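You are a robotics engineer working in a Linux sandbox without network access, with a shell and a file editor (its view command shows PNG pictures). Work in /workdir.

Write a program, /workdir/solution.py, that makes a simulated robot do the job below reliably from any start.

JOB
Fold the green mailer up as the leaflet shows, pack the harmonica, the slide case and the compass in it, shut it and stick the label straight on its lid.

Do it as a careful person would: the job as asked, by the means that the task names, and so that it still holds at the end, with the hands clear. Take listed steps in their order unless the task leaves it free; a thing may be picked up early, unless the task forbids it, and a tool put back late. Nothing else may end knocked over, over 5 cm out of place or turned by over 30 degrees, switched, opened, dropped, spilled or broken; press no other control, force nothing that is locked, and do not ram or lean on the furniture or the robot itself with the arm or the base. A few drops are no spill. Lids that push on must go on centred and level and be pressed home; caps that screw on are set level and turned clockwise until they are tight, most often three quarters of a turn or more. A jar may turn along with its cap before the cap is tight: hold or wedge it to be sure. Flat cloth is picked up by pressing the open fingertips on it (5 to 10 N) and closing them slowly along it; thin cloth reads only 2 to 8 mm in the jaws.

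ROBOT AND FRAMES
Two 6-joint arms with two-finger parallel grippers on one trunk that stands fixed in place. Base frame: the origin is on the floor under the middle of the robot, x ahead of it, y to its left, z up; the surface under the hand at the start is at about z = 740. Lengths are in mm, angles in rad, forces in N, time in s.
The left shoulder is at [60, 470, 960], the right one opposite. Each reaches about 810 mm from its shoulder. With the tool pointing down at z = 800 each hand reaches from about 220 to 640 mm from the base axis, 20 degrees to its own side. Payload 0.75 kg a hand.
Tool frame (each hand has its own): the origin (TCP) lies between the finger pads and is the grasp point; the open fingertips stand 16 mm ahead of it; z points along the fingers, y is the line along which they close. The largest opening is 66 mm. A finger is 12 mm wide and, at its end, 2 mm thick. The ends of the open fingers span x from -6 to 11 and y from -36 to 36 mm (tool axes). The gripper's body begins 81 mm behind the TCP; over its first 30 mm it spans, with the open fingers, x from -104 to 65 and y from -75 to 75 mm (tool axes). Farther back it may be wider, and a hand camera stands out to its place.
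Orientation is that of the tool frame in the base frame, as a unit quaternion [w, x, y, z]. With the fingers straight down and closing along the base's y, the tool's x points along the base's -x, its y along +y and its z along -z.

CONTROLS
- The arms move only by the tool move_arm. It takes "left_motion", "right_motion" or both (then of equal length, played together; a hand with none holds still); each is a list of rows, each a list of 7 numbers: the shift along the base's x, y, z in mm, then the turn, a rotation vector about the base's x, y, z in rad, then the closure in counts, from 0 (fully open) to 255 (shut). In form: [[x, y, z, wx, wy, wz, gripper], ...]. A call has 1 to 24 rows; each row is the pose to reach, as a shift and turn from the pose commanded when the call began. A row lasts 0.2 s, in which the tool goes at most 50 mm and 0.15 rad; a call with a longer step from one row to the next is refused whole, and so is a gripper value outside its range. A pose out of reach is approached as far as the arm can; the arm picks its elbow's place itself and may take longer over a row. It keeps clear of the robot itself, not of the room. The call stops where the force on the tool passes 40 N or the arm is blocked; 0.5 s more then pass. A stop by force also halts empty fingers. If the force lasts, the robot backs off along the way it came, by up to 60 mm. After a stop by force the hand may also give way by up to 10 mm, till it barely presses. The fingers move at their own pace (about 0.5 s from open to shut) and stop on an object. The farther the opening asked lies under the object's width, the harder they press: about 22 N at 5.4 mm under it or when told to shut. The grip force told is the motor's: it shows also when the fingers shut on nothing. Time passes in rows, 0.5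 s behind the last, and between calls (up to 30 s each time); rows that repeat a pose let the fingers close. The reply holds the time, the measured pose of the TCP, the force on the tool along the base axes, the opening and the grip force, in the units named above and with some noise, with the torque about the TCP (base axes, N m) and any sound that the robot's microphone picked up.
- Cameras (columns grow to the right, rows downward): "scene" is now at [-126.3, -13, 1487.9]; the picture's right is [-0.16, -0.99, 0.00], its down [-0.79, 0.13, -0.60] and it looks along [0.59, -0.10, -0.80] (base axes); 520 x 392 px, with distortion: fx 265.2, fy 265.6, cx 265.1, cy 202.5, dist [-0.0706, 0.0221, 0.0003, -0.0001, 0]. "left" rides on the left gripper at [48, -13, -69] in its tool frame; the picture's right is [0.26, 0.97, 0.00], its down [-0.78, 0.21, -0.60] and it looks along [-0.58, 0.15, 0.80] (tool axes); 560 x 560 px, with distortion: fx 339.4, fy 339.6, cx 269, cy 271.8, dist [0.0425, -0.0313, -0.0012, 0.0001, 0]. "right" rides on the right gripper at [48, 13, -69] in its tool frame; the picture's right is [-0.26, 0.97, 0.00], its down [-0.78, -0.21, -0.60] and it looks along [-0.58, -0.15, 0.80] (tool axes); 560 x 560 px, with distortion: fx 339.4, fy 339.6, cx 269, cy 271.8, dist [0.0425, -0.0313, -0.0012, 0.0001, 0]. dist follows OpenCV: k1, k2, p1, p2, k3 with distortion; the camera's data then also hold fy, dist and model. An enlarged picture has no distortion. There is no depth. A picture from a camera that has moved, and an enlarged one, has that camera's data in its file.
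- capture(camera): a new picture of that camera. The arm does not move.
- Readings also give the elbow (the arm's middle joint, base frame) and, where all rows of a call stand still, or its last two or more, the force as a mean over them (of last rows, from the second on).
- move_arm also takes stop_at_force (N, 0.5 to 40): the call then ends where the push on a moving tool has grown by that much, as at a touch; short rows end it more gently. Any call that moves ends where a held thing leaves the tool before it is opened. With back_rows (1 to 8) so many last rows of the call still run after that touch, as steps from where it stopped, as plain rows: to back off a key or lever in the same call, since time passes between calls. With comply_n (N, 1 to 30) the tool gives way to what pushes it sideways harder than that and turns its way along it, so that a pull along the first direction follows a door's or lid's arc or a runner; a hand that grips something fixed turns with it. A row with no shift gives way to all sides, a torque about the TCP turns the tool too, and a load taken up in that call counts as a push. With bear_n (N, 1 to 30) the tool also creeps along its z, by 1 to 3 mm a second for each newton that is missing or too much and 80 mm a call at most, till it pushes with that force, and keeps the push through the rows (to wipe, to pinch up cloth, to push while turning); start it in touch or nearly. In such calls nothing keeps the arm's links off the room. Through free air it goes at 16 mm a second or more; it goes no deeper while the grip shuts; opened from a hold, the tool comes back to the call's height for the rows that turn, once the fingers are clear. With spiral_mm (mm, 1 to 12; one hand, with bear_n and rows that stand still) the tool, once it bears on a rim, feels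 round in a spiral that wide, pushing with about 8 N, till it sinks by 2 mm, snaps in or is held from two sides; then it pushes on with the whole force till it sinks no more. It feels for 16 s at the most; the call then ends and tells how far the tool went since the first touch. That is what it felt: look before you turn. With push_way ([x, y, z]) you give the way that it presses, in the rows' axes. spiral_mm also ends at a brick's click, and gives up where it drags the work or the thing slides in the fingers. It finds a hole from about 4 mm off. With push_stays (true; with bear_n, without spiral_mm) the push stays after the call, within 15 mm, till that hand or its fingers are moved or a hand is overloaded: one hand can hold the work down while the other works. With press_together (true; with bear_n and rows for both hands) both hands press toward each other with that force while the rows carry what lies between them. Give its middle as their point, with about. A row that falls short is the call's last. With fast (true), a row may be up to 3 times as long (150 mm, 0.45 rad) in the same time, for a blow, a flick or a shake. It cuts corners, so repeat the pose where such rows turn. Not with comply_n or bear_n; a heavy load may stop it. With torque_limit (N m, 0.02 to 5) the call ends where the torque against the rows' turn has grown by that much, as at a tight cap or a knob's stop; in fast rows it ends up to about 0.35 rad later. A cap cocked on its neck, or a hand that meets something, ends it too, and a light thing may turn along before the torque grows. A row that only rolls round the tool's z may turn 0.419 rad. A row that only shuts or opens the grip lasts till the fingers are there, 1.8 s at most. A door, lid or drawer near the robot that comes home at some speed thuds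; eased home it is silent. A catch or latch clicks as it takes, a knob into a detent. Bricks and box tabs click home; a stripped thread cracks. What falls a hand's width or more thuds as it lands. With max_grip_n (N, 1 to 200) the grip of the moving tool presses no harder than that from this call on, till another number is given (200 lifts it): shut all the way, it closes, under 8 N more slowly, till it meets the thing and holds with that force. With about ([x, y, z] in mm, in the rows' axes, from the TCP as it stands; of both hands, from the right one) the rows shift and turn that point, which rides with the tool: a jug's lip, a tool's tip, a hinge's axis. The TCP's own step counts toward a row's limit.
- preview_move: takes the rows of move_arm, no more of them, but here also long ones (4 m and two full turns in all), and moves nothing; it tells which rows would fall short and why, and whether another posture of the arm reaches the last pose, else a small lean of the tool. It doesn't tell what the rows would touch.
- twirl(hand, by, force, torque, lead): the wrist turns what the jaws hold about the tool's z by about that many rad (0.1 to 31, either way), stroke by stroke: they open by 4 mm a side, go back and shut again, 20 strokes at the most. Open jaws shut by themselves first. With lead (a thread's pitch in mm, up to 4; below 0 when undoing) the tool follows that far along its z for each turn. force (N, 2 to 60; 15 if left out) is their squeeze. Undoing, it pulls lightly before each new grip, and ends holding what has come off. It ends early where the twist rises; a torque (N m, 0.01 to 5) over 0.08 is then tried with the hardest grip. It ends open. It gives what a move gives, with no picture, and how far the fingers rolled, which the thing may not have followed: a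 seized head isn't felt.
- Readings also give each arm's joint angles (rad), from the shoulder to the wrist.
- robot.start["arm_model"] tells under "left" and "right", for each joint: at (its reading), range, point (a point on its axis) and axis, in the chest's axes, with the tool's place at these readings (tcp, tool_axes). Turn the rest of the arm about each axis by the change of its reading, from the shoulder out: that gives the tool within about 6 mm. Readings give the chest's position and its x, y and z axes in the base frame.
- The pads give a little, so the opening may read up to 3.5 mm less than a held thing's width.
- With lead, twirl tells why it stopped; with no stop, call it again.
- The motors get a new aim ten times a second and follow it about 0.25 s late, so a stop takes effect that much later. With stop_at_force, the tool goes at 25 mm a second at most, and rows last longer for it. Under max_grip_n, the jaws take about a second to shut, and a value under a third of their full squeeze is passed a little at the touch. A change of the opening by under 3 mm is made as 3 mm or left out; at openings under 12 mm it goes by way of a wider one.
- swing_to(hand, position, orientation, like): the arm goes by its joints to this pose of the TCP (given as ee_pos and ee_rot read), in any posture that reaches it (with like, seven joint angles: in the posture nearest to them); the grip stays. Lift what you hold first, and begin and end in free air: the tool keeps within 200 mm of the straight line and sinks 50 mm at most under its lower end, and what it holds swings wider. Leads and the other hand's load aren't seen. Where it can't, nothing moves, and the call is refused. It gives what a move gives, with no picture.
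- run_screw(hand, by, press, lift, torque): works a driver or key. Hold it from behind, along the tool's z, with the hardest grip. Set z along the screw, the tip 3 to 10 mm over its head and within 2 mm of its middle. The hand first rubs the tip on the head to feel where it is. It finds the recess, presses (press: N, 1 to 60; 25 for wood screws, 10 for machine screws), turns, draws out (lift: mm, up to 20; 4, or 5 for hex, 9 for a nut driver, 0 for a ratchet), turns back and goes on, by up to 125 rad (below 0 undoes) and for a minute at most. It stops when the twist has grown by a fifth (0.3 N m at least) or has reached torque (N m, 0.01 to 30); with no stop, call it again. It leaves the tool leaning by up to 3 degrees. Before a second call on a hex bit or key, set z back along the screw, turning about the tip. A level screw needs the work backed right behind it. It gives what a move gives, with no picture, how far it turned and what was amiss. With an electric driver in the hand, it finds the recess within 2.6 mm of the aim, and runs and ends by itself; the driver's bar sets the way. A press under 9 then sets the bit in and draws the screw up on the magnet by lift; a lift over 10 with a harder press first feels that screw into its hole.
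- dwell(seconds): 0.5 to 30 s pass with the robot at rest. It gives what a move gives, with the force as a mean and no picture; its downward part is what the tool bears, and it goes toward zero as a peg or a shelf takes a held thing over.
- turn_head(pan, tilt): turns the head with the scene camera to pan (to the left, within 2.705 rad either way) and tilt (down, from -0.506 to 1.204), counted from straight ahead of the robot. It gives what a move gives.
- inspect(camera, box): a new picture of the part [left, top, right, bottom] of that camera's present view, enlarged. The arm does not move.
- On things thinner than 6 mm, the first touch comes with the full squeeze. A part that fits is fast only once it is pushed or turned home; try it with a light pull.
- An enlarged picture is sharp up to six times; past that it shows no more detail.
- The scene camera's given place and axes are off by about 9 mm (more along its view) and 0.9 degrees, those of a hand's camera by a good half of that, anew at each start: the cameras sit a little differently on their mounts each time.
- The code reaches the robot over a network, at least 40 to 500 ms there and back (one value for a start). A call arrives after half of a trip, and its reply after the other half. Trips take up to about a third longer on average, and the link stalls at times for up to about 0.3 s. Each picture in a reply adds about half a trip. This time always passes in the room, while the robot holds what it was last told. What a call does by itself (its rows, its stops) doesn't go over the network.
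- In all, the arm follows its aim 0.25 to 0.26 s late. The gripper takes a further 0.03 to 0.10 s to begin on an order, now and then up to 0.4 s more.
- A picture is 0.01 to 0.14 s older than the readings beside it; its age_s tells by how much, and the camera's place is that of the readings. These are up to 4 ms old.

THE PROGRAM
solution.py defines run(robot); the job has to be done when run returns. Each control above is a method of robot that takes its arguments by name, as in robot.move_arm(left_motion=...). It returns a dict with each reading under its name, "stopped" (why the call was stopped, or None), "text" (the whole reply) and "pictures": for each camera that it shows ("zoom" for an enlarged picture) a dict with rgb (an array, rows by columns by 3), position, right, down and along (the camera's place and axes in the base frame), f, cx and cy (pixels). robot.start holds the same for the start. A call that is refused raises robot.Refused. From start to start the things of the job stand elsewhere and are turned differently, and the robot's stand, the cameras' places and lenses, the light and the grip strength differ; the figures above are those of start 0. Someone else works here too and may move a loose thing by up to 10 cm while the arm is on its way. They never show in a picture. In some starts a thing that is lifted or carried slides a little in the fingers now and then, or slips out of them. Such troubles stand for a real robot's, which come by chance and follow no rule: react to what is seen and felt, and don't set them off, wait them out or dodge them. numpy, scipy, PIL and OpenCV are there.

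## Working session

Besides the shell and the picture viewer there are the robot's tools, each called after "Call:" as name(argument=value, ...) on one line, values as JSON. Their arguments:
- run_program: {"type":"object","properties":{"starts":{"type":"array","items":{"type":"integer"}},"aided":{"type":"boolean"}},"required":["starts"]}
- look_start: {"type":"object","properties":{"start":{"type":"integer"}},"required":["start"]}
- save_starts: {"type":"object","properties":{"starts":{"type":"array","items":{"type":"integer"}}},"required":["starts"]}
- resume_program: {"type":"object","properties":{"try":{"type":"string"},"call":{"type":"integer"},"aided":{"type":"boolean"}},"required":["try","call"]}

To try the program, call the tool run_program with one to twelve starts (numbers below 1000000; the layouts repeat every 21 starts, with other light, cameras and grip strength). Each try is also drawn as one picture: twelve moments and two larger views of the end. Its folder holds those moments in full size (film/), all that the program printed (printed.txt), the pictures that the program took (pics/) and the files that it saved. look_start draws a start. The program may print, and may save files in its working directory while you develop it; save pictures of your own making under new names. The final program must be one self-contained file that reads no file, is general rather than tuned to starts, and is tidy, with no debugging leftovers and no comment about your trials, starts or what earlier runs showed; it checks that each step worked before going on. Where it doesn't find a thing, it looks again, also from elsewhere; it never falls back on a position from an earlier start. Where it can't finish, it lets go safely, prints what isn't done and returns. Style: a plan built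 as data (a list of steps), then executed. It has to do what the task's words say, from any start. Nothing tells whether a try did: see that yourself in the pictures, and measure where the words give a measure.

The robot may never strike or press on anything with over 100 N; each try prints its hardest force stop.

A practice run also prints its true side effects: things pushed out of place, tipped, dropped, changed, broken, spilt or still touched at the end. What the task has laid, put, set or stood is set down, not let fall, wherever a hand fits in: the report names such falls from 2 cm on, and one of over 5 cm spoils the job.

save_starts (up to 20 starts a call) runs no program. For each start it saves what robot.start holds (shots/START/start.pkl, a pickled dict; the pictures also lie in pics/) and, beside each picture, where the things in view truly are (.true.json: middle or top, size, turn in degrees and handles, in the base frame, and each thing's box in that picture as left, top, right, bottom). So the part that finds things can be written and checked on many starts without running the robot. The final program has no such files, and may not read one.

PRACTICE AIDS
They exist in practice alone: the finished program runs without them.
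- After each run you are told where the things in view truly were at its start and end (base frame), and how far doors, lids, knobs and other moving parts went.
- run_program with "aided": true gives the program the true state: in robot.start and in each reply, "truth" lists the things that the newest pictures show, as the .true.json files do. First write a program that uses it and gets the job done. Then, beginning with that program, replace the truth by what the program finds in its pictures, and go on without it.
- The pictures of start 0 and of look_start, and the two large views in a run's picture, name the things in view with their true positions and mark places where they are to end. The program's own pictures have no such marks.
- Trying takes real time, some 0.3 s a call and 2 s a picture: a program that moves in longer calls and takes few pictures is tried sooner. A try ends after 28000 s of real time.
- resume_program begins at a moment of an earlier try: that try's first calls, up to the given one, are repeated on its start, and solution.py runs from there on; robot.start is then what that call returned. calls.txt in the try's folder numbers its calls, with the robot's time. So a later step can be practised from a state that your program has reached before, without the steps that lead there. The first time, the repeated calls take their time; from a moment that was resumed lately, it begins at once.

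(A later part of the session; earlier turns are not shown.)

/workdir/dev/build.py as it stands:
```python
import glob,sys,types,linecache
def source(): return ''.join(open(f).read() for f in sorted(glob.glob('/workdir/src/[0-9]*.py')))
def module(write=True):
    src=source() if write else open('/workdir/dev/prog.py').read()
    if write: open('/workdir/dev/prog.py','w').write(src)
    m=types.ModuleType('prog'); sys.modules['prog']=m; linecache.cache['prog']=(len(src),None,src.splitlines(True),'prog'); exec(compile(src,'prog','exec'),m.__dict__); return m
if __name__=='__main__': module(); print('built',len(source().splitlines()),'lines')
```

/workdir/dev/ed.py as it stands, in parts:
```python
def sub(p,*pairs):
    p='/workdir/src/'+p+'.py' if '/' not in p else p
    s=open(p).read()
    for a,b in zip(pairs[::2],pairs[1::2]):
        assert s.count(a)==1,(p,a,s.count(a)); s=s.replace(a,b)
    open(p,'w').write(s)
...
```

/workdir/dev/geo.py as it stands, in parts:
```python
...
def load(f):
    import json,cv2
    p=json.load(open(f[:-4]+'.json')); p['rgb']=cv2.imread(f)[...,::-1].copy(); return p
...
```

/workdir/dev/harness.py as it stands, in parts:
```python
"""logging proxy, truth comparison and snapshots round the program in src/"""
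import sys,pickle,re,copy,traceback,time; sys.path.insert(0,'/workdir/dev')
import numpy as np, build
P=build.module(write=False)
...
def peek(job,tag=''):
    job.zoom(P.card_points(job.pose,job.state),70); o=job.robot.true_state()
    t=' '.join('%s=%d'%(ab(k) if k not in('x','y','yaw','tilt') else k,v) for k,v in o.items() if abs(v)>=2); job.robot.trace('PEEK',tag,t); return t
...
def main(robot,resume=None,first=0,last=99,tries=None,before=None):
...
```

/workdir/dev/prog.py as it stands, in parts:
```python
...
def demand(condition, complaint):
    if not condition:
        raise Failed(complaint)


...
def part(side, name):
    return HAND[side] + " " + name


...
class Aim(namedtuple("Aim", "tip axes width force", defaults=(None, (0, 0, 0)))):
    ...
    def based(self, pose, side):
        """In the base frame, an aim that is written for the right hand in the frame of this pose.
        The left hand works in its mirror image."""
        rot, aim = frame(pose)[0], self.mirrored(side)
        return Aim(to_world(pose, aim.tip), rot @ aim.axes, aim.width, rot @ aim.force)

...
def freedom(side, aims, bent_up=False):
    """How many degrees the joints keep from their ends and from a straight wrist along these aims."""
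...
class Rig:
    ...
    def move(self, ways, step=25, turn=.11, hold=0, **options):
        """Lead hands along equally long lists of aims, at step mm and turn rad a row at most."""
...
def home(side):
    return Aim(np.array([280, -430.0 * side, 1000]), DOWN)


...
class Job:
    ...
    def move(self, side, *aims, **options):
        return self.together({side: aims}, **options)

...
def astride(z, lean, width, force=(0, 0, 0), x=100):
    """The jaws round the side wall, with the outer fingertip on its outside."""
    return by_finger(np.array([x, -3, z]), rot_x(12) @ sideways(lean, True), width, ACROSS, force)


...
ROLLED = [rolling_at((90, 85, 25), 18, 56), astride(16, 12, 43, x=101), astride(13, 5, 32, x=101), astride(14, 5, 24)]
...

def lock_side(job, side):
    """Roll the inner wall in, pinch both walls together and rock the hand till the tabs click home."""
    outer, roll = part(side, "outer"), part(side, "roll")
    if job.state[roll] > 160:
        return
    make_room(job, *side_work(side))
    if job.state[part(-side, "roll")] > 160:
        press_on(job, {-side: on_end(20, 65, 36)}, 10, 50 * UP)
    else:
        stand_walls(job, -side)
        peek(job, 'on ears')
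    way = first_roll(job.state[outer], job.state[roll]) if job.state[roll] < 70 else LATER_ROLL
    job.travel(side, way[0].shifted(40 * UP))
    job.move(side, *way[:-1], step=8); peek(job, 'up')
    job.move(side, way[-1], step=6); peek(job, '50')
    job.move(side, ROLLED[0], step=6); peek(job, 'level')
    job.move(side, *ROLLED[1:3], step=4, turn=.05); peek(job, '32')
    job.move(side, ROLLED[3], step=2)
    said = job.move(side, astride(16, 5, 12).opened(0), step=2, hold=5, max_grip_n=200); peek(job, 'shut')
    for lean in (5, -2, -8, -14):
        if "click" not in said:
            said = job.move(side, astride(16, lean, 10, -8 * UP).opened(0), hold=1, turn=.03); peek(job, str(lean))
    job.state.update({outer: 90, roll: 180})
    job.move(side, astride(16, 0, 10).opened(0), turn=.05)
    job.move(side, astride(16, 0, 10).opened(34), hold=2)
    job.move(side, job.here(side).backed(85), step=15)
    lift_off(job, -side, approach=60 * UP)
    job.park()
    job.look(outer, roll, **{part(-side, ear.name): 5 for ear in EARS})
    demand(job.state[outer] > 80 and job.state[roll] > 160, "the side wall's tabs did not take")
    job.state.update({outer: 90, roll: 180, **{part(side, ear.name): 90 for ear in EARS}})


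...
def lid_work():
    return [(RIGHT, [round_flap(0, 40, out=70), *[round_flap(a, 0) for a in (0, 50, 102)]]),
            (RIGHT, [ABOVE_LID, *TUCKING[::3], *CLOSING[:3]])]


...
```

```bash
cd /workdir; cat src/75_packing.py src/80_lid.py src/85_label.py src/90_plan.py
```

```text
# ---------------------------------------------------------------- step: pack an item

Place = namedtuple("Place", "tip picked laid turns")
ALONG, CROSSWISE = leaning(0, 0, 0), rot_x(10) @ sideways(0, True)
PLACES = {
    "harmonica": Place((0, 33, 16), ALONG, rot_x(30) @ ALONG, (0, 180)),
    "slide case": Place((-32, -16, 10), CROSSWISE, CROSSWISE, range(0, 360, 90)),
    "compass": Place((35, -16, 10), CROSSWISE, CROSSWISE, range(0, 360, 30)),
}
OVER_MAILER = Aim(np.array([0, -25, 130.0]), rot_x(15) @ sideways(0, True), OPEN)
GRASP_HEIGHT, GENTLE_GRIP, CLOSE_FIT = 6.0, 13, .42


def best_grasp(job, name, block):
    """The grasp in the item's own frame that leaves the joints and the fingers the most room."""
    others = cKDTree(np.vstack([card_points(job.pose, job.state),
                                *[thing.points() for n, thing in job.things.items() if n not in (name, "board")]]))
    balls = hand_balls(OPEN)

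    def merit(grasp):
        aim = grasp.based(block.pose, RIGHT)
        room = (free_room(others, aim.tip + (balls[:, :3] - TIP) @ aim.axes.T) - balls[:, 3]).min()
        return min(freedom(RIGHT, [aim, aim.shifted(100 * UP)]), 20 + 2 * room)

    return max((Aim(np.array([0, 0, block.base + GRASP_HEIGHT]), rot_z(turn) @ PLACES[name].picked, OPEN)
                for turn in PLACES[name].turns), key=merit)


def holds(job, name):
    return abs(job.rig.arms[RIGHT].width - ITEMS[name].size[1]) < 6


def pick(job, name):
    """Take an item, after a last look at it from close by."""
    block = job.locate_item(name)
    grasp = best_grasp(job, name, block)
    job.travel(RIGHT, grasp.shifted(90 * UP), pose=block.pose)
    job.move(RIGHT, grasp.shifted(70 * UP), grasp.shifted(26 * UP), pose=block.pose, step=20)
    seen = find_item(job.hand_picture(RIGHT), name, around(block.pose, 80), CLOSE_FIT)
    print(name, block, seen)
    demand(seen and np.linalg.norm(seen.pose[:2] - block.pose[:2]) < 12, f"the {name} was moved")
    symmetry = np.radians(PLACES[name].turns[1])
    turned = 0 if ITEMS[name].round else (seen.pose[2] - block.pose[2] + symmetry / 2) % symmetry - symmetry / 2
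    pose = np.r_[seen.pose[:2], block.pose[2] + turned]
    job.move(RIGHT, grasp.shifted(18 * UP), grasp, pose=pose, step=6)
    job.move(RIGHT, grasp.opened(0), pose=pose, hold=3, max_grip_n=GENTLE_GRIP)
    demand(holds(job, name), f"the {name} is not between the fingers")
    del job.things[name]
    job.load[RIGHT], job.taken_from = [(x, 0, 13, 30) for x in (-30, 0, 30)], job.rig.arms[RIGHT].aim
    job.move(RIGHT, grasp.opened(0).shifted(110 * UP), pose=pose, step=20)


def release(job, opening, way):
    """Open the right hand and take it away, along its fingers."""
    arm = job.rig.arms[RIGHT]
    job.rig.move({RIGHT: [arm.aim.opened(opening)]}, hold=2, max_grip_n=200)
    job.load[RIGHT], job.taken_from = (), None
    job.rig.move({RIGHT: [arm.aim.backed(way)]}, step=20)


def offset_in_hand(job, name):
    """How far the held item has slid from between the fingertips, in the mailer's axes."""
    view, hand = job.hand_picture(RIGHT), job.rig.arms[RIGHT].true_aim()
    rot = PLACES[name].picked @ hand.axes.T
    view = placed(view, rot @ (view["position"] - hand.tip) + (TABLE + GRASP_HEIGHT) * UP, rot @ camera_axes(view))
    fit, x, y, _ = match_item(view, ITEMS[name], around((0, 0), 80), 0, [0], 1)
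    print('in hand', fit, x, y)
    return np.array([x, y, 0]) * (fit > CLOSE_FIT and np.hypot(x, y) > 5)


def lies_in_mailer(job, name):
    job.travel(RIGHT, OVER_MAILER)
    job.move(RIGHT, OVER_MAILER)
    seen = find_item(job.hand_picture(RIGHT), name, around(job.pose, 100), CLOSE_FIT)
    print(name, seen and to_local(job.pose, [*seen.pose[:2], 0]), seen)
    return seen and (abs(to_local(job.pose, [*seen.pose[:2], 0])[:2]) < (85, 52)).all()


def pack(job, name):
    if name not in job.things and lies_in_mailer(job, name):
        return
    laid = Aim(np.array(PLACES[name].tip, float), PLACES[name].laid, 0)
    make_room(job, (RIGHT, [laid, laid.backed(125)]), *lid_work())
    pick(job, name)
    job.hover({RIGHT: laid.backed(125)})
    demand(holds(job, name), f"the {name} slipped out")
    laid = laid.shifted(-offset_in_hand(job, name))
    job.move(RIGHT, laid.backed(90), laid.backed(15), step=15)
    job.rig.settle(RIGHT)
    job.move(RIGHT, laid, step=5)
    release(job, ITEMS[name].size[1] + 8, 110)
    job.covered = lattice((-65, 65), (-30, 48), (20,))
    demand(lies_in_mailer(job, name), f"the {name} is not in the mailer")

# ---------------------------------------------------------------- steps: the tuck flap and the lid

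UPRIGHT = {"back": 90}


def round_flap(angle, width, down=0, out=14):
    """The jaws round the tuck flap of the upright lid."""
    rot, shift = fold_frames({**UPRIGHT, "flap": angle})["flap"]
    return Aim(rot @ [0, 224.5 + out, CARD / 2] + shift, rot @ rot_x(-90) @ ALONG, width, -down * UP)


def over_corner(lid, flap, down, back=22, gap=0, tilt=None, width=None):
    """One fingertip on the lid, back mm from the flap's crease. Unless the hand's tilt and
    opening are given, the other one is on the flap and holds it at its angle."""
    folds = {**UPRIGHT, "lid": lid, "flap": flap}
    on_lid = on_panel(folds, "lid", 0, 224.5 - back, -CARD / 2 - gap)
    if tilt is None:
        span = on_lid - on_panel(folds, "flap", 0, 224.5 + 34, -CARD / 2)
        tilt, width = np.degrees(np.arctan2(span[2], span[1])), np.linalg.norm(span)
    return by_finger(on_lid, rot_x(tilt) @ ALONG, width, rot_x(tilt) @ DEEP, -down * UP)


ABOVE_LID = over_corner(0, 60, 0, -45, 3, 0, 38)
TUCKING = [over_corner(lid, 118, np.interp(lid, (13, 50), (9, 5))) for lid in (13, 20, 28, 36, 44, 52, 60, 68)]
CLOSING = [over_corner(71, 105, 4, tilt=35, width=55), over_corner(74, 100, 4, tilt=10, width=OPEN),
           over_corner(90, 90, 4, tilt=10, width=OPEN), over_corner(90, 90, 12, tilt=10, width=OPEN)]


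def lid_work():
    return [(RIGHT, [round_flap(0, 40, out=70), *[round_flap(a, 0) for a in (0, 50, 102)]]),
            (RIGHT, [ABOVE_LID, *TUCKING[::3], *CLOSING[:3]])]


def fold_flap(job):
    make_room(job, *lid_work())
    job.hover({RIGHT: round_flap(0, 40, out=85)})
    job.move(RIGHT, round_flap(0, 40, out=70), round_flap(0, 40), step=15)
    job.rig.settle(RIGHT)
    job.move(RIGHT, round_flap(0, 0), hold=4, max_grip_n=22)
    demand(1 < job.rig.arms[RIGHT].width < 7, "the flap is not between the fingers")
    job.move(RIGHT, *[round_flap(a, 0, 6) for a in np.linspace(0, 102, 10)], step=6, turn=.06)
    job.rig.wait(16)
    job.move(RIGHT, *[round_flap(a, 0, 4) for a in np.linspace(102, 70, 5)], round_flap(68, 0), step=6, turn=.08)
    job.move(RIGHT, round_flap(68, 24), hold=1, max_grip_n=200)
    job.move(RIGHT, round_flap(68, 24, out=75), step=20)
    job.state["flap"] = 58
    job.park()
    job.look("flap", lid=5)
    demand(job.state["flap"] > 40, "the flap springs back too far")


def shut_lid(job):
    """Grip lid and flap over their corner, which holds the flap in, and bring both down into the mailer."""
    make_room(job, *lid_work())
    job.hover({RIGHT: ABOVE_LID.shifted(35 * UP)})
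    job.move(RIGHT, ABOVE_LID.shifted(20 * UP), ABOVE_LID, step=15)
    job.rig.settle(RIGHT)
    job.move(RIGHT, over_corner(2, 60, 2, -20, 3, 0, 38), over_corner(5, 60, 5, 0, 3, 0, 42),
             over_corner(10, 60, 8, 20, 2, 0, 42), step=6); peek(job, 'down')
    job.move(RIGHT, TUCKING[0], step=3); peek(job, 'grip')
    job.move(RIGHT, *TUCKING[1:5], step=6, turn=.06); peek(job, '44')
    job.move(RIGHT, *TUCKING[5:], step=6, turn=.06); peek(job, '68')
    job.move(RIGHT, *CLOSING, step=4); peek(job, 'shut')
    job.rig.wait(15)
    job.move(RIGHT, job.here(RIGHT).pushing((0, 0, 0)).shifted(70 * UP), step=10)
    job.state.update(lid=90, flap=90)
    job.park()
    job.look("lid")
    demand(job.state["lid"] > 85, "the lid does not stay shut")
    job.covered = lattice((-33, 33), (-44, 44), (LID_TOP,))


# ---------------------------------------------------------------- steps: the label

LID_TOP = 58.5
Hold = namedtuple("Hold", "aside free swivel")  # where, how far from its end and how slantwise the label is held
MEANT_HOLD = Hold(0, 65.5, 78)
SHOWING, SHOWING_HEIGHT = np.array([330, 0, SQUARE]), 240


def at_label(y, z, width, pitch=58, hold=MEANT_HOLD):
    """The jaws one above the other, pointing along the label, with the lower fingertip at (y, z)."""
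    axes = rot_x(-pitch) @ tool_axes([*cos_sin(hold.swivel), 0], -UP)
    return by_finger(np.array([hold.aside, y, z]), axes, width, -UP)


def laying(hold, slope, lift=0, width=0, back=0):
    """The held end of the label while its far end lies on the lid."""
    cos, sin = cos_sin(slope)
    length = hold.free - np.interp(slope, (9, 34), (1.5, 0))
    return at_label(LABEL_SIZE[1] / 2 - length * cos - back, LID_TOP + length * sin + lift, width, 42, hold)


def dab(y, tilt=42):
    """The shut fingertips come down on the label's middle line and press."""
    touch = Aim(np.array([0, y, LID_TOP + 3]), leaning(0, tilt, 0), 0)
    return [touch.shifted(11 * UP), touch, touch.pushing(-6 * UP)]


def label_seen(job, place, height):
    corners = around(place, 80)
    return find_label(job.zoom_on(corners, height), corners, height)


def take_label(job):
    """Pinch the end that hangs over the feeder, while lifting it."""
    label = job.locate_label()
    job.travel(LEFT, at_label(-55, 150, 50), pose=label)
    job.move(LEFT, at_label(-55, 120, 50), at_label(-52, 62, 50), pose=label, step=20)
    job.rig.settle(LEFT); print(label, find_label(job.hand_picture(LEFT), around(label, 80)), job.robot.T.get('label'))
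    job.move(LEFT, at_label(-32, 62, 50), at_label(-30, 71, 50), at_label(-27, 78, 46), pose=label, step=4)
    job.move(LEFT, at_label(-27, 82, 20), at_label(-28, 88, 0), pose=label, step=3, hold=4, max_grip_n=20)
    job.move(LEFT, at_label(-32, 105, 0), at_label(-32, 160, 0), pose=label, step=6)


def measure_hold(job):
    """Show the held label to the scene camera."""
    job.load[LEFT] = [(0, 0, 50, 40)]
    job.travel(LEFT, at_label(-28, SHOWING_HEIGHT, 0, 0), pose=SHOWING)
    hand = job.rig.arms[LEFT].true_aim()
    label = label_seen(job, SHOWING, hand.tip[2] - TABLE)
    print(label, job.robot.T.get('label'))
    if label is None:
        job.load[LEFT] = ()
        raise Failed("the label is not between the fingers")
    hand = hand.seen_from(label, LEFT)
    return Hold(hand.tip[0], LABEL_SIZE[1] / 2 - hand.tip[1], np.degrees(np.arctan2(*hand.axes[1::-1, 2])))


def lay_label(job):
    """Set the label's far end on the lid, lower the rest, and let go while the other hand holds it down."""
    make_room(job, (LEFT, [laying(MEANT_HOLD, 42, 70), laying(MEANT_HOLD, 9, 0, 14, 30)]), (RIGHT, dab(32) + dab(-33)))
    if label_seen(job, job.pose, LID_TOP) is not None:
        return
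    if not job.load[LEFT]:
        take_label(job)
    hold = measure_hold(job); print(hold)
    job.hover({LEFT: laying(hold, 42, 70)})
    job.move(LEFT, laying(hold, 42, 12), step=12)
    job.rig.settle(LEFT)
    job.load[LEFT] = ()
    job.move(LEFT, laying(hold, 42, -2), *[laying(hold, slope) for slope in (34, 26, 18, 9)], step=4)
    job.travel(RIGHT, dab(40)[0].shifted(35 * UP).backed(50))
    job.move(RIGHT, *dab(32), dab(32)[0], *dab(16), step=6, hold=2)
    job.move(LEFT, laying(hold, 9, 0, 14), hold=2, max_grip_n=200)
    job.move(LEFT, laying(hold, 9, 0, 14, 10), laying(hold, 9, 0, 14, 30), step=3)
    job.move(LEFT, laying(hold, 9, 60, 14, 50), step=15)
    job.park(LEFT)
    lift_off(job, RIGHT, approach=70 * UP)
    job.park()
    job.look()
    demand(label_seen(job, job.pose, LID_TOP) is not None, "the label does not lie on the lid")


def press_label(job):
    """Press the label on from its far end to its near one, and see that it lies straight."""
    job.park()
    job.look()
    label = label_seen(job, job.pose, LID_TOP)
    demand(label is not None, "the label does not lie on the lid")
    job.travel(RIGHT, dab(33)[0].shifted(50 * UP), pose=label)
    for y in np.linspace(33, -33, 8):
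        job.move(RIGHT, *dab(y, 20), pose=label, step=6, hold=2)
        job.move(RIGHT, dab(y, 20)[0], pose=label)
    lift_off(job, RIGHT, approach=60 * UP)
    job.park()
    job.look()
    label = label_seen(job, job.pose, LID_TOP)
    print(label, job.pose, job.robot.T.get('label'))
    demand(label is not None and abs(label[2] - job.pose[2]) < np.radians(8), "the label is not straight")
    demand(job.state["lid"] > 85, "the lid has come open")

# ---------------------------------------------------------------- the plan

def let_go(job):
    """Put back what is carried, ease both hands, open what they grip, draw them back and park them."""
    if job.taken_from and job.rig.arms[RIGHT].width > 8:
        job.go(RIGHT, job.taken_from.shifted(110 * UP))
        job.rig.move({RIGHT: [job.taken_from.shifted(15 * UP), job.taken_from.shifted(1 * UP)]}, step=10)
        release(job, OPEN, 60)
    job.load[RIGHT], job.taken_from = (), None
    for side, arm in sorted(job.rig.arms.items(), key=lambda item: -item[1].aim.tip[2]):
        eased = arm.aim.pushing((0, 0, 0))
        if eased.tip[2] < TABLE + 200:
            if arm.squeeze > 4 and not job.load[side]:
                eased = eased.opened(min(OPEN, arm.width + 20))
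            job.rig.move({side: [eased]}, hold=2, max_grip_n=200)
            job.rig.move({side: [arm.aim.backed(40), arm.aim.backed(70).shifted(40 * UP)]}, step=15)
    job.park()


Step = namedtuple("Step", "aim action arguments folds", defaults=((), ()))
PLAN = [
    Step("find the things and calibrate", survey),
    Step("square the blank", square_blank),
    Step("raise the front wall", raise_front, (), ["front"]),
    Step("raise the back wall", raise_back, (), ["back", HANDLE]),
    Step("fold the right ears in", fold_ears, [RIGHT], ["right front ear", "right back ear"]),
    Step("fold the left ears in", fold_ears, [LEFT], ["left front ear", "left back ear"]),
    Step("raise the right side wall", raise_side, [RIGHT], ["right outer", "right roll"]),
    Step("lock the right side wall", lock_side, [RIGHT], ["right outer", "right roll"]),
    Step("raise the left side wall", raise_side, [LEFT], ["left outer", "left roll"]),
    Step("lock the left side wall", lock_side, [LEFT], ["left outer", "left roll"]),
    Step("fold the right wing", fold_wing, [RIGHT], ["right wing"]),
    Step("fold the left wing", fold_wing, [LEFT], ["left wing"]),
    *[Step(f"pack the {name}", pack, [name]) for name in ITEMS],
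    Step("fold the tuck flap", fold_flap, (), ["flap"]),
    Step("shut the lid", shut_lid, (), ["lid", "flap"]),
    Step("lay the label on the lid", lay_label),
    Step("press the label on", press_label),
]
TRIES = 3


def carry_out(job, step):
    for _ in range(TRIES):
        try:
            step.action(job, *step.arguments)
            return True
        except (Failed, job.robot.Refused) as trouble:
            print(f"Trouble while trying to {step.aim}: {trouble}")
        try:
            let_go(job)
            job.look(*step.folds)
        except (Failed, job.robot.Refused) as trouble:
            print(f"Trouble while letting go: {trouble}")
    return False


def run(robot):
    job = Job(robot)
    for number, step in enumerate(PLAN):
        if not carry_out(job, step):
            print("Not done:", "; ".join(step.aim for step in PLAN[number:]))
            return
    print("The mailer is folded, packed, shut and labelled.")
```

Call:
resume_program(try="093_start11", call=265, aided=true)

```text
start 11: the program ran to its end; ended at 842 s after 146 calls; force stops 0; side effects: none; picture: runs/095_start11/film.png
truly, at the start (base frame, mm): green mailer middle [356.0, -4.0, 741.0], turned -90.0 degrees; harmonica middle [379.0, -297.0, 757.0], turned 5.0 degrees; green mailer inside top [360.0, -4.0, 743.0], turned -90.0 degrees; slide case middle [365.0, -468.0, 756.0], turned 6.0 degrees; compass middle [402.0, -382.0, 756.0], turned -18.0 degrees; label middle [367.0, 372.0, 815.0], turned -97.0 degrees; green mailer front wall middle [271.0, -4.0, 741.0], turned to 0.0 degrees (shut 90.0, open 0.0); green mailer left front ear middle [272.0, 116.0, 741.0], turned to -0.0 degrees (shut 90.0, open 0.0); green mailer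 left outer wall middle [357.0, 123.0, 741.0], turned to -0.0 degrees (shut 90.0, open 0.0); green mailer right front ear middle [271.0, -123.0, 741.0], turned to -0.0 degrees (shut 90.0, open 0.0); green mailer back wall middle [442.0, -5.0, 741.0], turned to -0.0 degrees (shut 90.0, open 0.0); green mailer right outer wall middle [355.0, -132.0, 741.0], turned to -0.0 degrees (shut 90.0, open 0.0); green mailer left wall top middle [357.0, 156.0, 741.0], turned to 0.0 degrees (shut 90.0, open 0.0); green mailer left back ear middle [441.0, 115.0, 741.0], turned to 0.0 degrees (shut 90.0, open 0.0); green mailer right wall top middle [355.0, -164.0, 741.0], turned to 0.0 degrees (shut 90.0, open 0.0); green mailer left inner wall middle [357.0, 187.0, 741.0], turned to 0.0 degrees (shut 90.0, open 0.0)
truly, at the end (base frame, mm): green mailer middle [372.0, -10.0, 741.0], turned -89.0 degrees; harmonica middle [379.0, -297.0, 757.0], turned 5.0 degrees; green mailer inside top [376.0, -9.0, 743.0], turned -89.0 degrees; slide case middle [365.0, -468.0, 756.0], turned 6.0 degrees; compass middle [402.0, -382.0, 756.0], turned -18.0 degrees; label middle [367.0, 372.0, 815.0], turned -97.0 degrees; label feeder middle [412.0, 366.0, 777.0], turned -97.0 degrees; keepsake board middle [382.0, -382.0, 744.0], turned 2.0 degrees; green mailer right lid wing middle [430.0, -117.0, 855.0], turned to -1.3 degrees (shut 90.0, open 0.0); green mailer left lid wing middle [425.0, 100.0, 855.0], turned to -0.3 degrees (shut 90.0, open 0.0); green mailer right wall top middle [374.0, -105.0, 799.0], turned to 93.0 degrees (shut 90.0, open 0.0); green mailer right front ear middle [342.0, -105.0, 769.0], turned to 89.5 degrees (shut 90.0, open 0.0); green mailer right outer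 wall middle [374.0, -108.0, 771.0], turned to 89.5 degrees (shut 90.0, open 0.0); green mailer left wall top middle [370.0, 86.0, 800.0], turned to 80.4 degrees (shut 90.0, open 0.0); green mailer right inner wall middle [374.0, -101.0, 771.0], turned to 86.3 degrees (shut 90.0, open 0.0); green mailer left front ear middle [338.0, 85.0, 769.0], turned to 89.5 degrees (shut 90.0, open 0.0)
truly, parts that move: green mailer front wall turns from 90 (shut) to 0 (open) degrees: 0 at the start, 0 to 141.8 on the way, 89.4 at the end; green mailer left front ear turns from 90 (shut) to 0 (open) degrees: -0 at the start, -14.5 to 152.1 on the way, 89.5 at the end; green mailer left outer wall turns from 90 (shut) to 0 (open) degrees: -0 at the start, -0 to 90.4 on the way, 89.6 at the end; green mailer right front ear turns from 90 (shut) to 0 (open) degrees: -0 at the start, -14.5 to 147.3 on the way, 89.5 at the end; green mailer back wall turns from 90 (shut) to 0 (open) degrees: -0 at the start, -0 to 138.2 on the way, 90.7 at the end; green mailer right outer wall turns from 90 (shut) to 0 (open) degrees: -0 at the start, -0 to 90.4 on the way, 89.5 at the end; green mailer left wall top turns from 90 (shut) to 0 (open) degrees: 0 at the start, 0 to 98.5 on the way, 80.4 at the end; green mailer left back ear turns from 90 (shut) to 0 (open) degrees: 0 at the start, -1.2 to 151.2 on the way, 89.5 at the end
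Trouble while trying to lock the left side wall: the side wall's tabs did not take
FAILED 9 lock the left side wall @368 370,-11,-88.6 d[1.  0.1 0.5] F=88/? B=89/? lfe=86/? lbe=91/? lo=89/? lr=164/80+-1 rfe=91/89 rbe=94/89 ro=90/89 rr=180/93+86
```

```bash
cd /workdir; grep -E "PEEK|LOOK|END|click|stopped" runs/095_start11/trace.txt | cut -c1-230
```

```text
266 LOOK 380,4,-86.9 d[ 0.1 -0.6  0.2] F=76/? B=64/? lfe=90/90 lbe=90/? rfe=89/? rbe=90/? ro=49/49 rr=19/12+4 
271 LOOK 381,4,-86.9 d[ 0.3 -0.6  0.1] F=75/75 B=63/67 lfe=90/90 lbe=90/90 rfe=89/? rbe=90/? ro=49/? rr=19/-1+-1 
274 PEEK stroke lfe=86 lbe=89 F=83 B=77 x=383 y=6 yaw=-87
277 PEEK stroke lfe=85 lbe=90 F=88 B=84 x=384 y=6 yaw=-87
279 LOOK 381,5,-87.3 d[-0.1 -0.4 -0.2] F=85/84 B=79/80 lfe=90/85 lbe=90/90 rfe=89/? rbe=90/? ro=49/? rr=19/-1+-1 
282 PEEK back lfe=85 lbe=92 F=84 B=92 x=383 y=6 yaw=-87
284 LOOK 380,5,-86.9 d[ 0.7 -0.3  0.1] F=88/87 B=91/92 lfe=90/85 lbe=90/95 rfe=89/? rbe=90/? ro=49/? rr=19/-1+-1 
285 PEEK on ears lfe=85 lbe=95 F=88 B=92 x=382 y=6 yaw=-87
291 PEEK up ri=11 rt=21 lfe=85 ro=88 lbe=97 rw=-3 rfe=89 rbe=89 x=383 y=9 yaw=-87
293 PEEK 50 ri=17 rt=51 lfe=85 ro=90 lbe=97 rw=-2 rfe=90 rbe=90 x=382 y=9 yaw=-87
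295 PEEK level ri=32 rt=85 lfe=85 ro=89 lbe=97 rfe=89 rbe=89 x=382 y=9 yaw=-87
297 PEEK 32 ri=56 rt=98 lfe=85 ro=88 lbe=98 rfe=89 rbe=89 x=382 y=10 yaw=-87
298 640 lock_side:1573  |r [85 -2 17] e[-3.1  1.   1.9] f[0 2 0] w22/19 stopped in row 2 (right hand): the held thing left the tool
303 PEEK shut ri=107 rt=72 lfe=85 ro=89 lbe=90 rfe=89 rbe=89 x=382 y=9 yaw=-88
305 PEEK 5 ri=107 rt=73 lfe=85 ro=89 lbe=89 rfe=89 rbe=89 x=382 y=9 yaw=-88
306 651 lock_side:1577  |r [92 -3 18] e[-2.7  0.1  1.8] f[ 4 -3 11] w8/21 heard: click, click
307 PEEK -2 ri=100 rt=79 lfe=85 ro=90 lbe=89 rfe=89 rbe=89 x=382 y=9 yaw=-88
320 LOOK 381,8,-87.7 d[ 1.3 -0.4  0.4] F=88/? B=90/? lfe=86/86 lbe=91/? rfe=89/89 rbe=90/? ro=90/? rr=185/79+-1 
320 END 7 lock the right side wall True 381,8,-87.7 d[ 1.3 -0.4  0.4] F=88/? B=90/? lfe=86/86 lbe=91/? rfe=89/89 rbe=90/? ro=90/? rr=185/79+-1
321 LOOK 381,7,-87.6 d[ 1.4 -0.6  0.4] F=87/? B=90/? lfe=86/86 lbe=91/? rfe=90/89 rbe=90/? ro=90/? rr=180/79+-1 
325 LOOK 380,7,-87.9 d[ 0.2 -0.6  0.1] F=89/88 B=89/91 lfe=86/86 lbe=91/? rfe=90/89 rbe=90/? ro=90/? rr=180/79+99 
328 LOOK 380,8,-87.8 d[-0.2 -0.3  0.2] F=89/88 B=89/91 lfe=86/86 lbe=91/90 rfe=90/89 rbe=90/89 ro=90/89 rr=180/79+99 
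335 LOOK 373,-4,-87.9 d[ 0.4 -0.3  0.1] F=88/? B=89/? lfe=86/? lbe=91/? rfe=90/89 rbe=90/? ro=90/89 rr=180/80+-1 
340 LOOK 372,-4,-88.2 d[-0.5 -0.3 -0.2] F=88/88 B=89/91 lfe=86/? lbe=91/? rfe=90/89 rbe=90/89 ro=90/89 rr=180/80+99 
343 LOOK 373,-4,-88.0 d[ 0.3 -0.   0. ] F=88/88 B=89/91 lfe=86/86 lbe=91/? rfe=90/89 rbe=90/89 ro=90/89 rr=180/80+99 
353 LOOK 372,-6,-88.3 d[ 0.9  0.4 -0.3] F=88/88 B=89/91 lfe=86/? lbe=91/? lr=16/8+6 rfe=90/89 rbe=90/89 ro=90/89 rr=180/80+99 
357 PEEK 90 ri=99 li=8 rt=80 lt=12 ro=89 F=88 B=91 rfe=89 rbe=89 x=374 y=-5 yaw=-88
368 LOOK 373,-6,-88.2 d[ 0.5 -0.7 -0.1] F=87/? B=89/? lfe=86/? lbe=91/? lo=49/50 lr=19/9+7 rfe=90/89 rbe=90/? ro=90/89 rr=180/80+-1 
368 END 8 raise the left side wall True 373,-6,-88.2 d[ 0.5 -0.7 -0.1] F=87/? B=89/? lfe=86/? lbe=91/? lo=49/50 lr=19/9+7 rfe=90/89 rbe=90/? ro=90/89 rr=180/80+-1
369 LOOK 373,-6,-88.2 d[ 0.5 -0.7 -0.2] F=87/? B=89/? lfe=86/? lbe=91/? lo=49/50 lr=19/9+7 rfe=90/89 rbe=90/? ro=90/89 rr=180/80+-1 
374 LOOK 373,-6,-88.2 d[ 0.5 -0.7 -0.2] F=87/88 B=89/91 lfe=86/? lbe=91/? lo=49/? lr=19/-1+-1 rfe=90/89 rbe=90/89 ro=90/89 rr=180/80+99 
377 LOOK 373,-7,-88.8 d[ 1.7 -1.9 -0.8] TILT1 F=88/88 B=89/91 lfe=86/? lbe=91/? lo=49/? lr=19/-1+-1 rfe=90/89 rbe=90/89 ro=90/89 rr=180/81+98 
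382 PEEK up ri=93 li=14 rt=86 lt=20 lo=90 ro=89 rfe=89 rbe=89 x=374 y=-5 yaw=-88
384 PEEK 50 ri=92 li=17 rt=87 lt=54 lfe=90 lo=90 ro=89 lbe=90 rfe=89 rbe=89 x=373 y=-7 yaw=-89
386 PEEK level ri=91 li=17 rt=88 lt=98 lfe=90 lo=89 ro=89 lbe=90 rfe=89 rbe=89 x=373 y=-7 yaw=-89
388 PEEK 32 ri=90 li=53 rt=90 lt=98 lfe=89 lo=89 ro=90 lbe=89 rfe=89 rbe=89 x=373 y=-8 yaw=-89
389 808 lock_side:1573  |l [-85  -3  18] e[2.9 0.6 2.8] f[2 3 1] w22/19 stopped in row 2 (left hand): the held thing left the tool
394 PEEK shut ri=87 li=107 rt=93 lt=73 lfe=89 lo=89 ro=90 lbe=89 rfe=89 rbe=89 x=372 y=-10 yaw=-89
396 PEEK 5 ri=86 li=105 rt=93 lt=74 lfe=89 lo=89 ro=89 lbe=89 rfe=89 rbe=89 x=372 y=-10 yaw=-89
397 819 lock_side:1577  |l [-91  -3  18] e[ 3.7 -0.2  2.3] f[-3 -1 10] w9/16 heard: click, click
398 PEEK -2 ri=86 li=100 rt=93 lt=80 lfe=89 lo=90 ro=89 lbe=89 rfe=89 rbe=89 x=372 y=-10 yaw=-89
410 LOOK 370,-11,-88.6 d[0.8 0.2 0.4] F=88/? B=89/? lfe=86/? lbe=91/? lo=89/? lr=135/80+-1 rfe=91/89 rbe=94/89 ro=90/89 rr=180/93+86 
411 LOOK 370,-11,-88.6 d[1.  0.1 0.5] F=88/? B=89/? lfe=86/? lbe=91/? lo=89/? lr=164/80+-1 rfe=91/89 rbe=94/89 ro=90/89 rr=180/93+86 
411 END 9 lock the left side wall False 370,-11,-88.6 d[1.  0.1 0.5] F=88/? B=89/? lfe=86/? lbe=91/? lo=89/? lr=164/80+-1 rfe=91/89 rbe=94/89 ro=90/89 rr=180/93+86
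```

View /workdir/runs/095_start11/film.png

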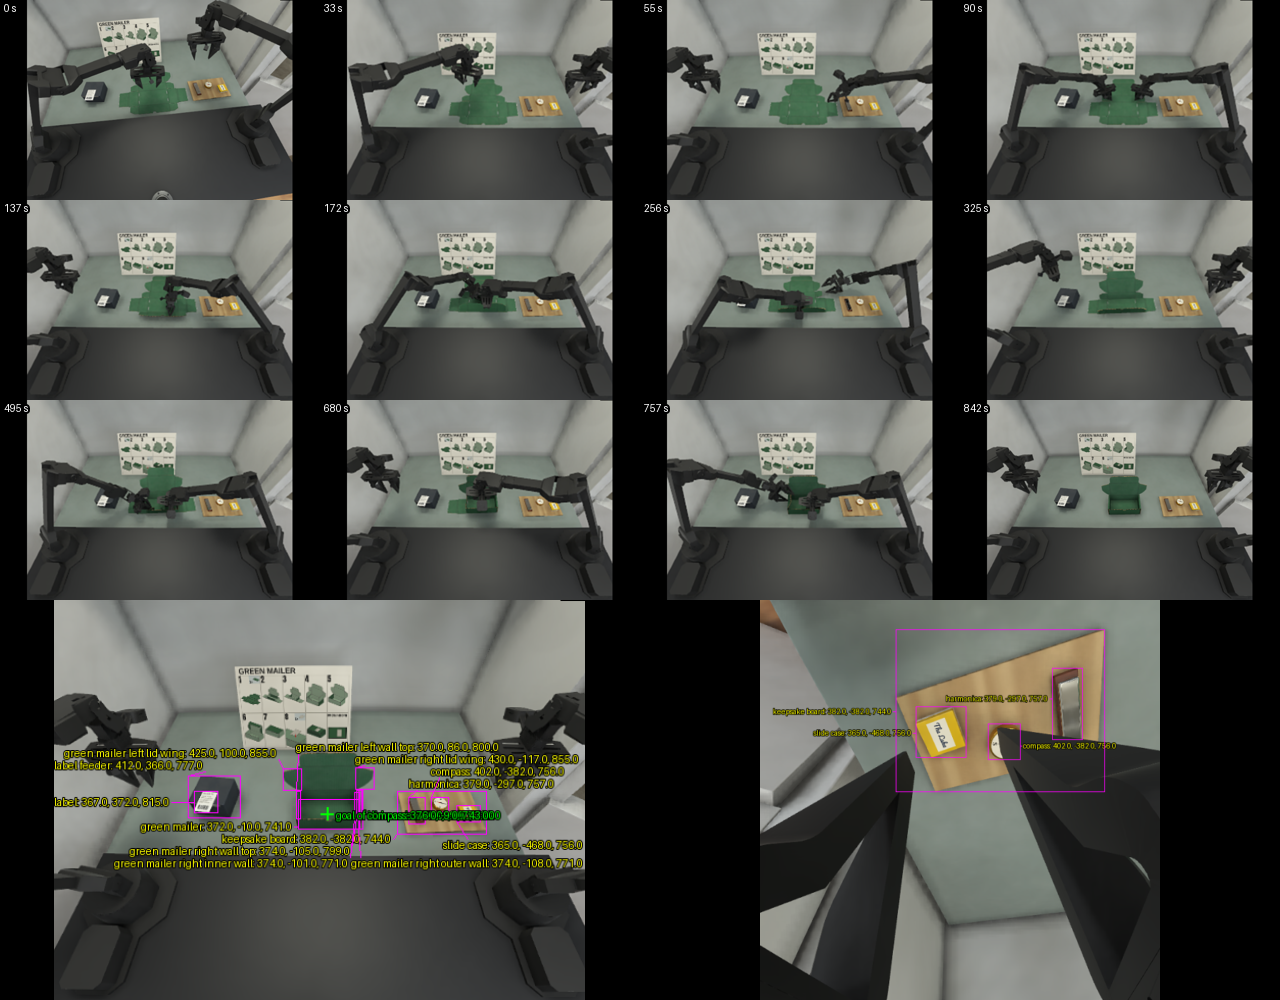

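```bash
cd /workdir; cat dev/ed.py; ls runs/095_start11/snap*; python3 - <<'E'
import sys; sys.path.insert(0,'/workdir/dev')
from ed import *
sub('70_sides','''def lock_side(job, side):
    """Roll the inner wall in, pinch both walls together and rock the hand till the tabs click home."""
    outer, roll = part(side, "outer"), part(side, "roll")
    if job.state[roll] > 160:
        return
''','''def stays_rolled(job, side):
    return job.state[part(side, "outer")] > 80 and job.state[part(side, "roll")] > 120


def lock_side(job, side):
    """Roll the inner wall in, pinch both walls together and rock the hand till both tabs click home."""
    outer, roll, was_rolled = part(side, "outer"), part(side, "roll"), stays_rolled(job, side)
''','''    job.move(side, *ROLLED[1:3], step=4, turn=.05); peek(job, '32')
    job.move(side, ROLLED[3], step=2)
    said = job.move(side, astride(16, 5, 12)''','''    said = job.move(side, *ROLLED[1:3], step=4, turn=.05); peek(job, '32')
    said += job.move(side, ROLLED[3], step=2)
    said += job.move(side, astride(16, 5, 12)''','''        if "click" not in said:
            said = job''','''        if said.count("click") < 2:
            said += job''','''    demand(job.state[outer] > 80 and job.state[roll] > 160, "the side''','''    demand(stays_rolled(job, side) and (was_rolled or "click" in said), "the side''',
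'''    if job.state[part(-side, "roll")] > 160:''','''    if stays_rolled(job, -side):''')
E
python3 dev/build.py
cat > solution.py <<'E'
import sys; sys.path.insert(0,'/workdir/dev')
from harness import *
def before(job): job.state.update({'left outer':90,'left roll':180,'left front ear':90,'left back ear':90})
def run(robot): main(robot,resume=('095_start11',411),first=10,tries=1,before=before)
E
```

```text
def sub(p,*pairs):
    p='/workdir/src/'+p+'.py' if '/' not in p else p
    s=open(p).read()
    for a,b in zip(pairs[::2],pairs[1::2]):
        assert s.count(a)==1,(p,a,s.count(a)); s=s.replace(a,b)
    open(p,'w').write(s)
def swap(p,a,b,new):
    """replace from marker a up to (not including) marker b; b=None: to the end"""
    p='/workdir/src/'+p+'.py' if '/' not in p else p
    s=open(p).read(); i=s.index(a); j=s.index(b,i+1) if b else len(s)
    open(p,'w').write(s[:i]+new+s[j:])
runs/095_start11/snap_265.pkl
runs/095_start11/snap_320.pkl
runs/095_start11/snap_368.pkl
runs/095_start11/snap_411.pkl
built 1920 lines
```

Call:
resume_program(try="095_start11", call=411, aided=true)

```text
start 11: the program ran to its end; ended at 1065 s after 108 calls; force stops 0; side effects: none; picture: runs/096_start11/film.png
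truly, at the start (base frame, mm): green mailer middle [356.0, -4.0, 741.0], turned -90.0 degrees; harmonica middle [379.0, -297.0, 757.0], turned 5.0 degrees; green mailer inside top [360.0, -4.0, 743.0], turned -90.0 degrees; slide case middle [365.0, -468.0, 756.0], turned 6.0 degrees; compass middle [402.0, -382.0, 756.0], turned -18.0 degrees; label middle [367.0, 372.0, 815.0], turned -97.0 degrees; green mailer front wall middle [271.0, -4.0, 741.0], turned to 0.0 degrees (shut 90.0, open 0.0); green mailer left front ear middle [272.0, 116.0, 741.0], turned to -0.0 degrees (shut 90.0, open 0.0); green mailer left outer wall middle [357.0, 123.0, 741.0], turned to -0.0 degrees (shut 90.0, open 0.0); green mailer right front ear middle [271.0, -123.0, 741.0], turned to -0.0 degrees (shut 90.0, open 0.0); green mailer back wall middle [442.0, -5.0, 741.0], turned to -0.0 degrees (shut 90.0, open 0.0); green mailer right outer wall middle [355.0, -132.0, 741.0], turned to -0.0 degrees (shut 90.0, open 0.0); green mailer left wall top middle [357.0, 156.0, 741.0], turned to 0.0 degrees (shut 90.0, open 0.0); green mailer left back ear middle [441.0, 115.0, 741.0], turned to 0.0 degrees (shut 90.0, open 0.0); green mailer right wall top middle [355.0, -164.0, 741.0], turned to 0.0 degrees (shut 90.0, open 0.0); green mailer left inner wall middle [357.0, 187.0, 741.0], turned to 0.0 degrees (shut 90.0, open 0.0)
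truly, at the end (base frame, mm): green mailer middle [407.0, -118.0, 741.0], turned -85.0 degrees; harmonica middle [442.0, -117.0, 752.0], turned 95.0 degrees; green mailer inside top [411.0, -118.0, 743.0], turned -85.0 degrees; slide case middle [426.0, -443.0, 756.0], turned 6.0 degrees; compass middle [402.0, -382.0, 756.0], turned -18.0 degrees; label middle [367.0, 372.0, 815.0], turned -97.0 degrees; label feeder middle [412.0, 366.0, 777.0], turned -97.0 degrees; keepsake board middle [382.0, -382.0, 744.0], turned 2.0 degrees; green mailer right lid wing middle [451.0, -201.0, 855.0], turned to 89.9 degrees (shut 90.0, open 0.0); green mailer right wall top middle [416.0, -213.0, 799.0], turned to 93.0 degrees (shut 90.0, open 0.0); green mailer right outer wall middle [417.0, -216.0, 771.0], turned to 89.5 degrees (shut 90.0, open 0.0); green mailer right inner wall middle [416.0, -209.0, 771.0], turned to 86.3 degrees (shut 90.0, open 0.0); green mailer tuck flap middle [464.0, -113.0, 935.0], turned to -0.0 degrees (shut 90.0, open 0.0); green mailer front wall middle [351.0, -123.0, 770.0], turned to 89.5 degrees (shut 90.0, open 0.0); green mailer lid middle [464.0, -113.0, 854.0], turned to 0.0 degrees (shut 90.0, open 0.0); green mailer back wall middle [464.0, -113.0, 771.0], turned to 89.9 degrees (shut 90.0, open 0.0)
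truly, parts that move: green mailer front wall turns from 90 (shut) to 0 (open) degrees: 0 at the start, 0 to 89.5 on the way, 89.5 at the end; green mailer left front ear turns from 90 (shut) to 0 (open) degrees: -0 at the start, -0 to 90.9 on the way, 89.5 at the end; green mailer left outer wall turns from 90 (shut) to 0 (open) degrees: -0 at the start, -0 to 90.4 on the way, 89.6 at the end; green mailer right front ear turns from 90 (shut) to 0 (open) degrees: -0 at the start, -0 to 90 on the way, 89.5 at the end; green mailer back wall turns from 90 (shut) to 0 (open) degrees: -0 at the start, -0 to 92.4 on the way, 89.9 at the end; green mailer right outer wall turns from 90 (shut) to 0 (open) degrees: -0 at the start, -0 to 90.4 on the way, 89.5 at the end; green mailer left wall top turns from 90 (shut) to 0 (open) degrees: 0 at the start, 0 to 98.5 on the way, 80.4 at the end; green mailer left back ear turns from 90 (shut) to 0 (open) degrees: 0 at the start, 0 to 98.1 on the way, 89.5 at the end
harmonica Block(pose=array([ 377.3, -299.7,    0.1]), size=(100, 27, 18), base=8) Block(pose=array([ 380.8, -297.7,    0.1]), size=(100, 27, 18), base=8)
in hand 0.25243858 -5.0 8.0
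harmonica [   1.4   35.5 -740. ] Block(pose=array([ 441.1, -117.6,    1.6]), size=(100, 27, 18), base=0)
slide case Block(pose=array([ 362.8, -471.2,    0.1]), size=(54, 54, 17), base=8) Block(pose=array([ 423.8, -444.7,    0.1]), size=(54, 54, 17), base=8)
Trouble while trying to pack the slide case: the slide case was moved
FAILED 13 pack the slide case @507 406,-119,-84.6 d[ 1.8 -0.5  0.4] F=89/89 B=89/? lfe=90/? lbe=90/? lo=90/? lr=180/-1+-1 lw=93/? rfe=91/89 rbe=94/89 ro=90/89 rr=180/93+86 rw=90/89
```

```bash
cd /workdir; grep -E "PEEK|LOOK|END|click|stopped" runs/096_start11/trace.txt | cut -c1-200
```

```text
412 LOOK 370,-11,-88.7 d[0.7 0.3 0.4] F=89/? B=89/? lfe=90/? lbe=90/? lo=90/? lr=180/80+-1 rfe=91/89 rbe=94/89 ro=90/89 rr=180/93+86 
416 LOOK 369,-10,-88.6 d[-0.1  0.6  0.4] F=89/89 B=89/? lfe=90/89 lbe=90/? lo=90/? lr=180/80+98 rfe=91/89 rbe=94/? ro=90/? rr=180/93+86 
419 LOOK 370,-11,-88.6 d[0.6 0.  0.4] F=89/89 B=89/90 lfe=90/89 lbe=90/? lo=90/89 lr=180/-1+98 rfe=91/89 rbe=94/89 ro=90/89 rr=180/93+86 
435 LOOK 369,-10,-88.5 d[1.2 0.4 0.5] F=88/? B=87/? lfe=90/? lbe=90/? lo=90/? lr=180/80+-1 rfe=91/89 rbe=94/89 ro=90/89 rr=180/93+86 rw=90/90 
435 END 10 fold the right wing True 369,-10,-88.5 d[1.2 0.4 0.5] F=88/? B=87/? lfe=90/? lbe=90/? lo=90/? lr=180/80+-1 rfe=91/89 rbe=94/89 ro=90/89 rr=180/93+86 rw=90/90
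436 LOOK 369,-9,-88.5 d[1.  0.4 0.5] F=89/? B=87/? lfe=90/? lbe=90/? lo=90/? lr=180/80+-1 rfe=91/89 rbe=94/89 ro=90/89 rr=180/93+86 rw=90/90 
440 LOOK 368,-10,-88.7 d[-0.2  0.4  0.3] F=90/89 B=86/? lfe=90/89 lbe=90/? lo=90/? lr=180/80+98 rfe=91/89 rbe=94/? ro=90/? rr=180/93+86 rw=90/90 
443 LOOK 369,-9,-88.7 d[-0.   0.4  0.3] F=90/89 B=87/89 lfe=90/89 lbe=90/89 lo=90/89 lr=180/80+98 rfe=91/89 rbe=94/? ro=90/89 rr=180/-1+86 rw=90/? 
458 LOOK 370,-10,-88.7 d[ 1.8 -0.2  0.3] F=88/? B=87/? lfe=90/? lbe=90/? lo=90/? lr=180/80+-1 lw=93/92 rfe=91/89 rbe=94/89 ro=90/89 rr=180/93+86 rw=90/90 
458 END 11 fold the left wing True 370,-10,-88.7 d[ 1.8 -0.2  0.3] F=88/? B=87/? lfe=90/? lbe=90/? lo=90/? lr=180/80+-1 lw=93/92 rfe=91/89 rbe=94/89 ro=90/89 rr=180/93+86 rw=90/90
459 LOOK 369,-10,-88.6 d[ 1.2 -0.3  0.4] F=89/? B=87/? lfe=90/? lbe=90/? lo=90/? lr=180/80+-1 lw=93/92 rfe=91/89 rbe=94/89 ro=90/89 rr=180/93+86 rw=90/90 
463 LOOK 367,-10,-88.9 d[-0.8 -0.2  0.2] F=91/89 B=86/? lfe=90/89 lbe=90/? lo=90/? lr=180/80+98 lw=93/92 rfe=91/89 rbe=94/? ro=90/? rr=180/93+-1 rw=90/90 
466 LOOK 369,-10,-88.8 d[0.1 0.  0.3] F=89/89 B=87/89 lfe=90/89 lbe=90/89 lo=90/89 lr=180/80+98 lw=93/? rfe=91/89 rbe=94/? ro=90/89 rr=180/-1+86 rw=90/? 
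472 LOOK 422,-124,-85.3 d[ 1.  -0.9 -0.3] F=88/89 B=89/? lfe=90/? lbe=90/? lo=90/? lr=180/-1+-1 lw=93/? rfe=91/89 rbe=94/89 ro=90/89 rr=180/93+86 rw=90/89 
476 LOOK 422,-124,-85.6 d[ 1.  -0.8 -0.6] F=88/89 B=89/? lfe=90/89 lbe=90/? lo=90/? lr=180/80+98 lw=93/92 rfe=91/89 rbe=94/? ro=90/? rr=180/93+-1 rw=90/89 
479 LOOK 421,-125,-85.4 d[ 0.9 -0.  -0.3] F=89/89 B=89/89 lfe=90/89 lbe=90/89 lo=90/89 lr=180/80+98 lw=93/? rfe=91/89 rbe=94/? ro=90/89 rr=180/-1+86 rw=90/? 
485 LOOK 406,-119,-84.7 d[ 1.9 -0.5  0.4] F=88/? B=89/? lfe=90/? lbe=90/? lo=90/? lr=180/-1+-1 lw=93/? rfe=91/89 rbe=94/89 ro=90/89 rr=180/93+86 rw=90/89 
496 LOOK 406,-120,-84.5 d[ 1.3 -0.7  0.5] F=89/89 B=88/89 lfe=90/89 lbe=90/? lo=90/? lr=180/80+98 lw=93/91 rfe=91/? rbe=94/? ro=90/? rr=180/93+-1 rw=90/89 
507 END 12 pack the harmonica True 406,-120,-84.5 d[ 1.3 -0.7  0.5] F=89/89 B=88/89 lfe=90/89 lbe=90/? lo=90/? lr=180/80+98 lw=93/91 rfe=91/? rbe=94/? ro=90/? rr=180/93+-1 rw=90/89
511 LOOK 406,-119,-84.7 d[ 2.  -0.5  0.4] F=88/89 B=89/? lfe=90/? lbe=90/? lo=90/? lr=180/-1+-1 lw=93/? rfe=91/89 rbe=94/89 ro=90/89 rr=180/93+86 rw=90/89 
519 LOOK 406,-119,-84.6 d[ 1.8 -0.5  0.4] F=89/89 B=89/? lfe=90/? lbe=90/? lo=90/? lr=180/-1+-1 lw=93/? rfe=91/89 rbe=94/89 ro=90/89 rr=180/93+86 rw=90/89 
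519 END 13 pack the slide case False 406,-119,-84.6 d[ 1.8 -0.5  0.4] F=89/89 B=89/? lfe=90/? lbe=90/? lo=90/? lr=180/-1+-1 lw=93/? rfe=91/89 rbe=94/89 ro=90/89 rr=180/93+86 rw=90/89
```

```bash
cd /workdir; cat > solution.py <<'E'
import sys; sys.path.insert(0,'/workdir/dev')
from harness import *
def run(robot): main(robot,resume=('096_start11',519),first=13,tries=2)
E
cat > /tmp/c.py <<'E'
import sys,pickle; sys.path.insert(0,'/workdir/dev')
from harness import *
job=P.Job.__new__(P.Job); job.__dict__.update(pickle.load(open('/workdir/runs/096_start11/snap_458.pkl','rb')))
for k,(side,aims) in enumerate(P.lid_work()):
  for bent in (False,True):
    print('work',k,'bent',bent)
    for x in (345,375,405):
        print(x,[int(P.freedom(side,[a.based(np.array([x,y,-np.pi/2]),side) for a in aims],bent)) for y in range(-120,121,30)])
E
python3 /tmp/c.py
```

```text
work 0 bent False
345 [26, 24, 15, -90, -90, -90, -90, -90, -90]
375 [25, 17, -3, -90, -90, -90, -90, -90, -90]
405 [16, -2, -90, -90, -90, -90, -90, -90, -90]
work 0 bent True
345 [-116, -115, -114, -90, -90, -90, -90, -90, -90]
375 [-120, -119, -118, -90, -90, -90, -90, -90, -90]
405 [-124, -122, -90, -90, -90, -90, -90, -90, -90]
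work 1 bent False
345 [42, 37, 26, 12, -90, -90, -90, -90, -90]
375 [37, 28, 15, -90, -90, -90, -90, -90, -90]
405 [28, 16, -4, -90, -90, -90, -90, -90, -90]
work 1 bent True
345 [-73, -70, -34, -64, -90, -90, -90, -90, -90]
375 [-75, -35, -31, -90, -90, -90, -90, -90, -90]
405 [-76, -32, -68, -90, -90, -90, -90, -90, -90]
```

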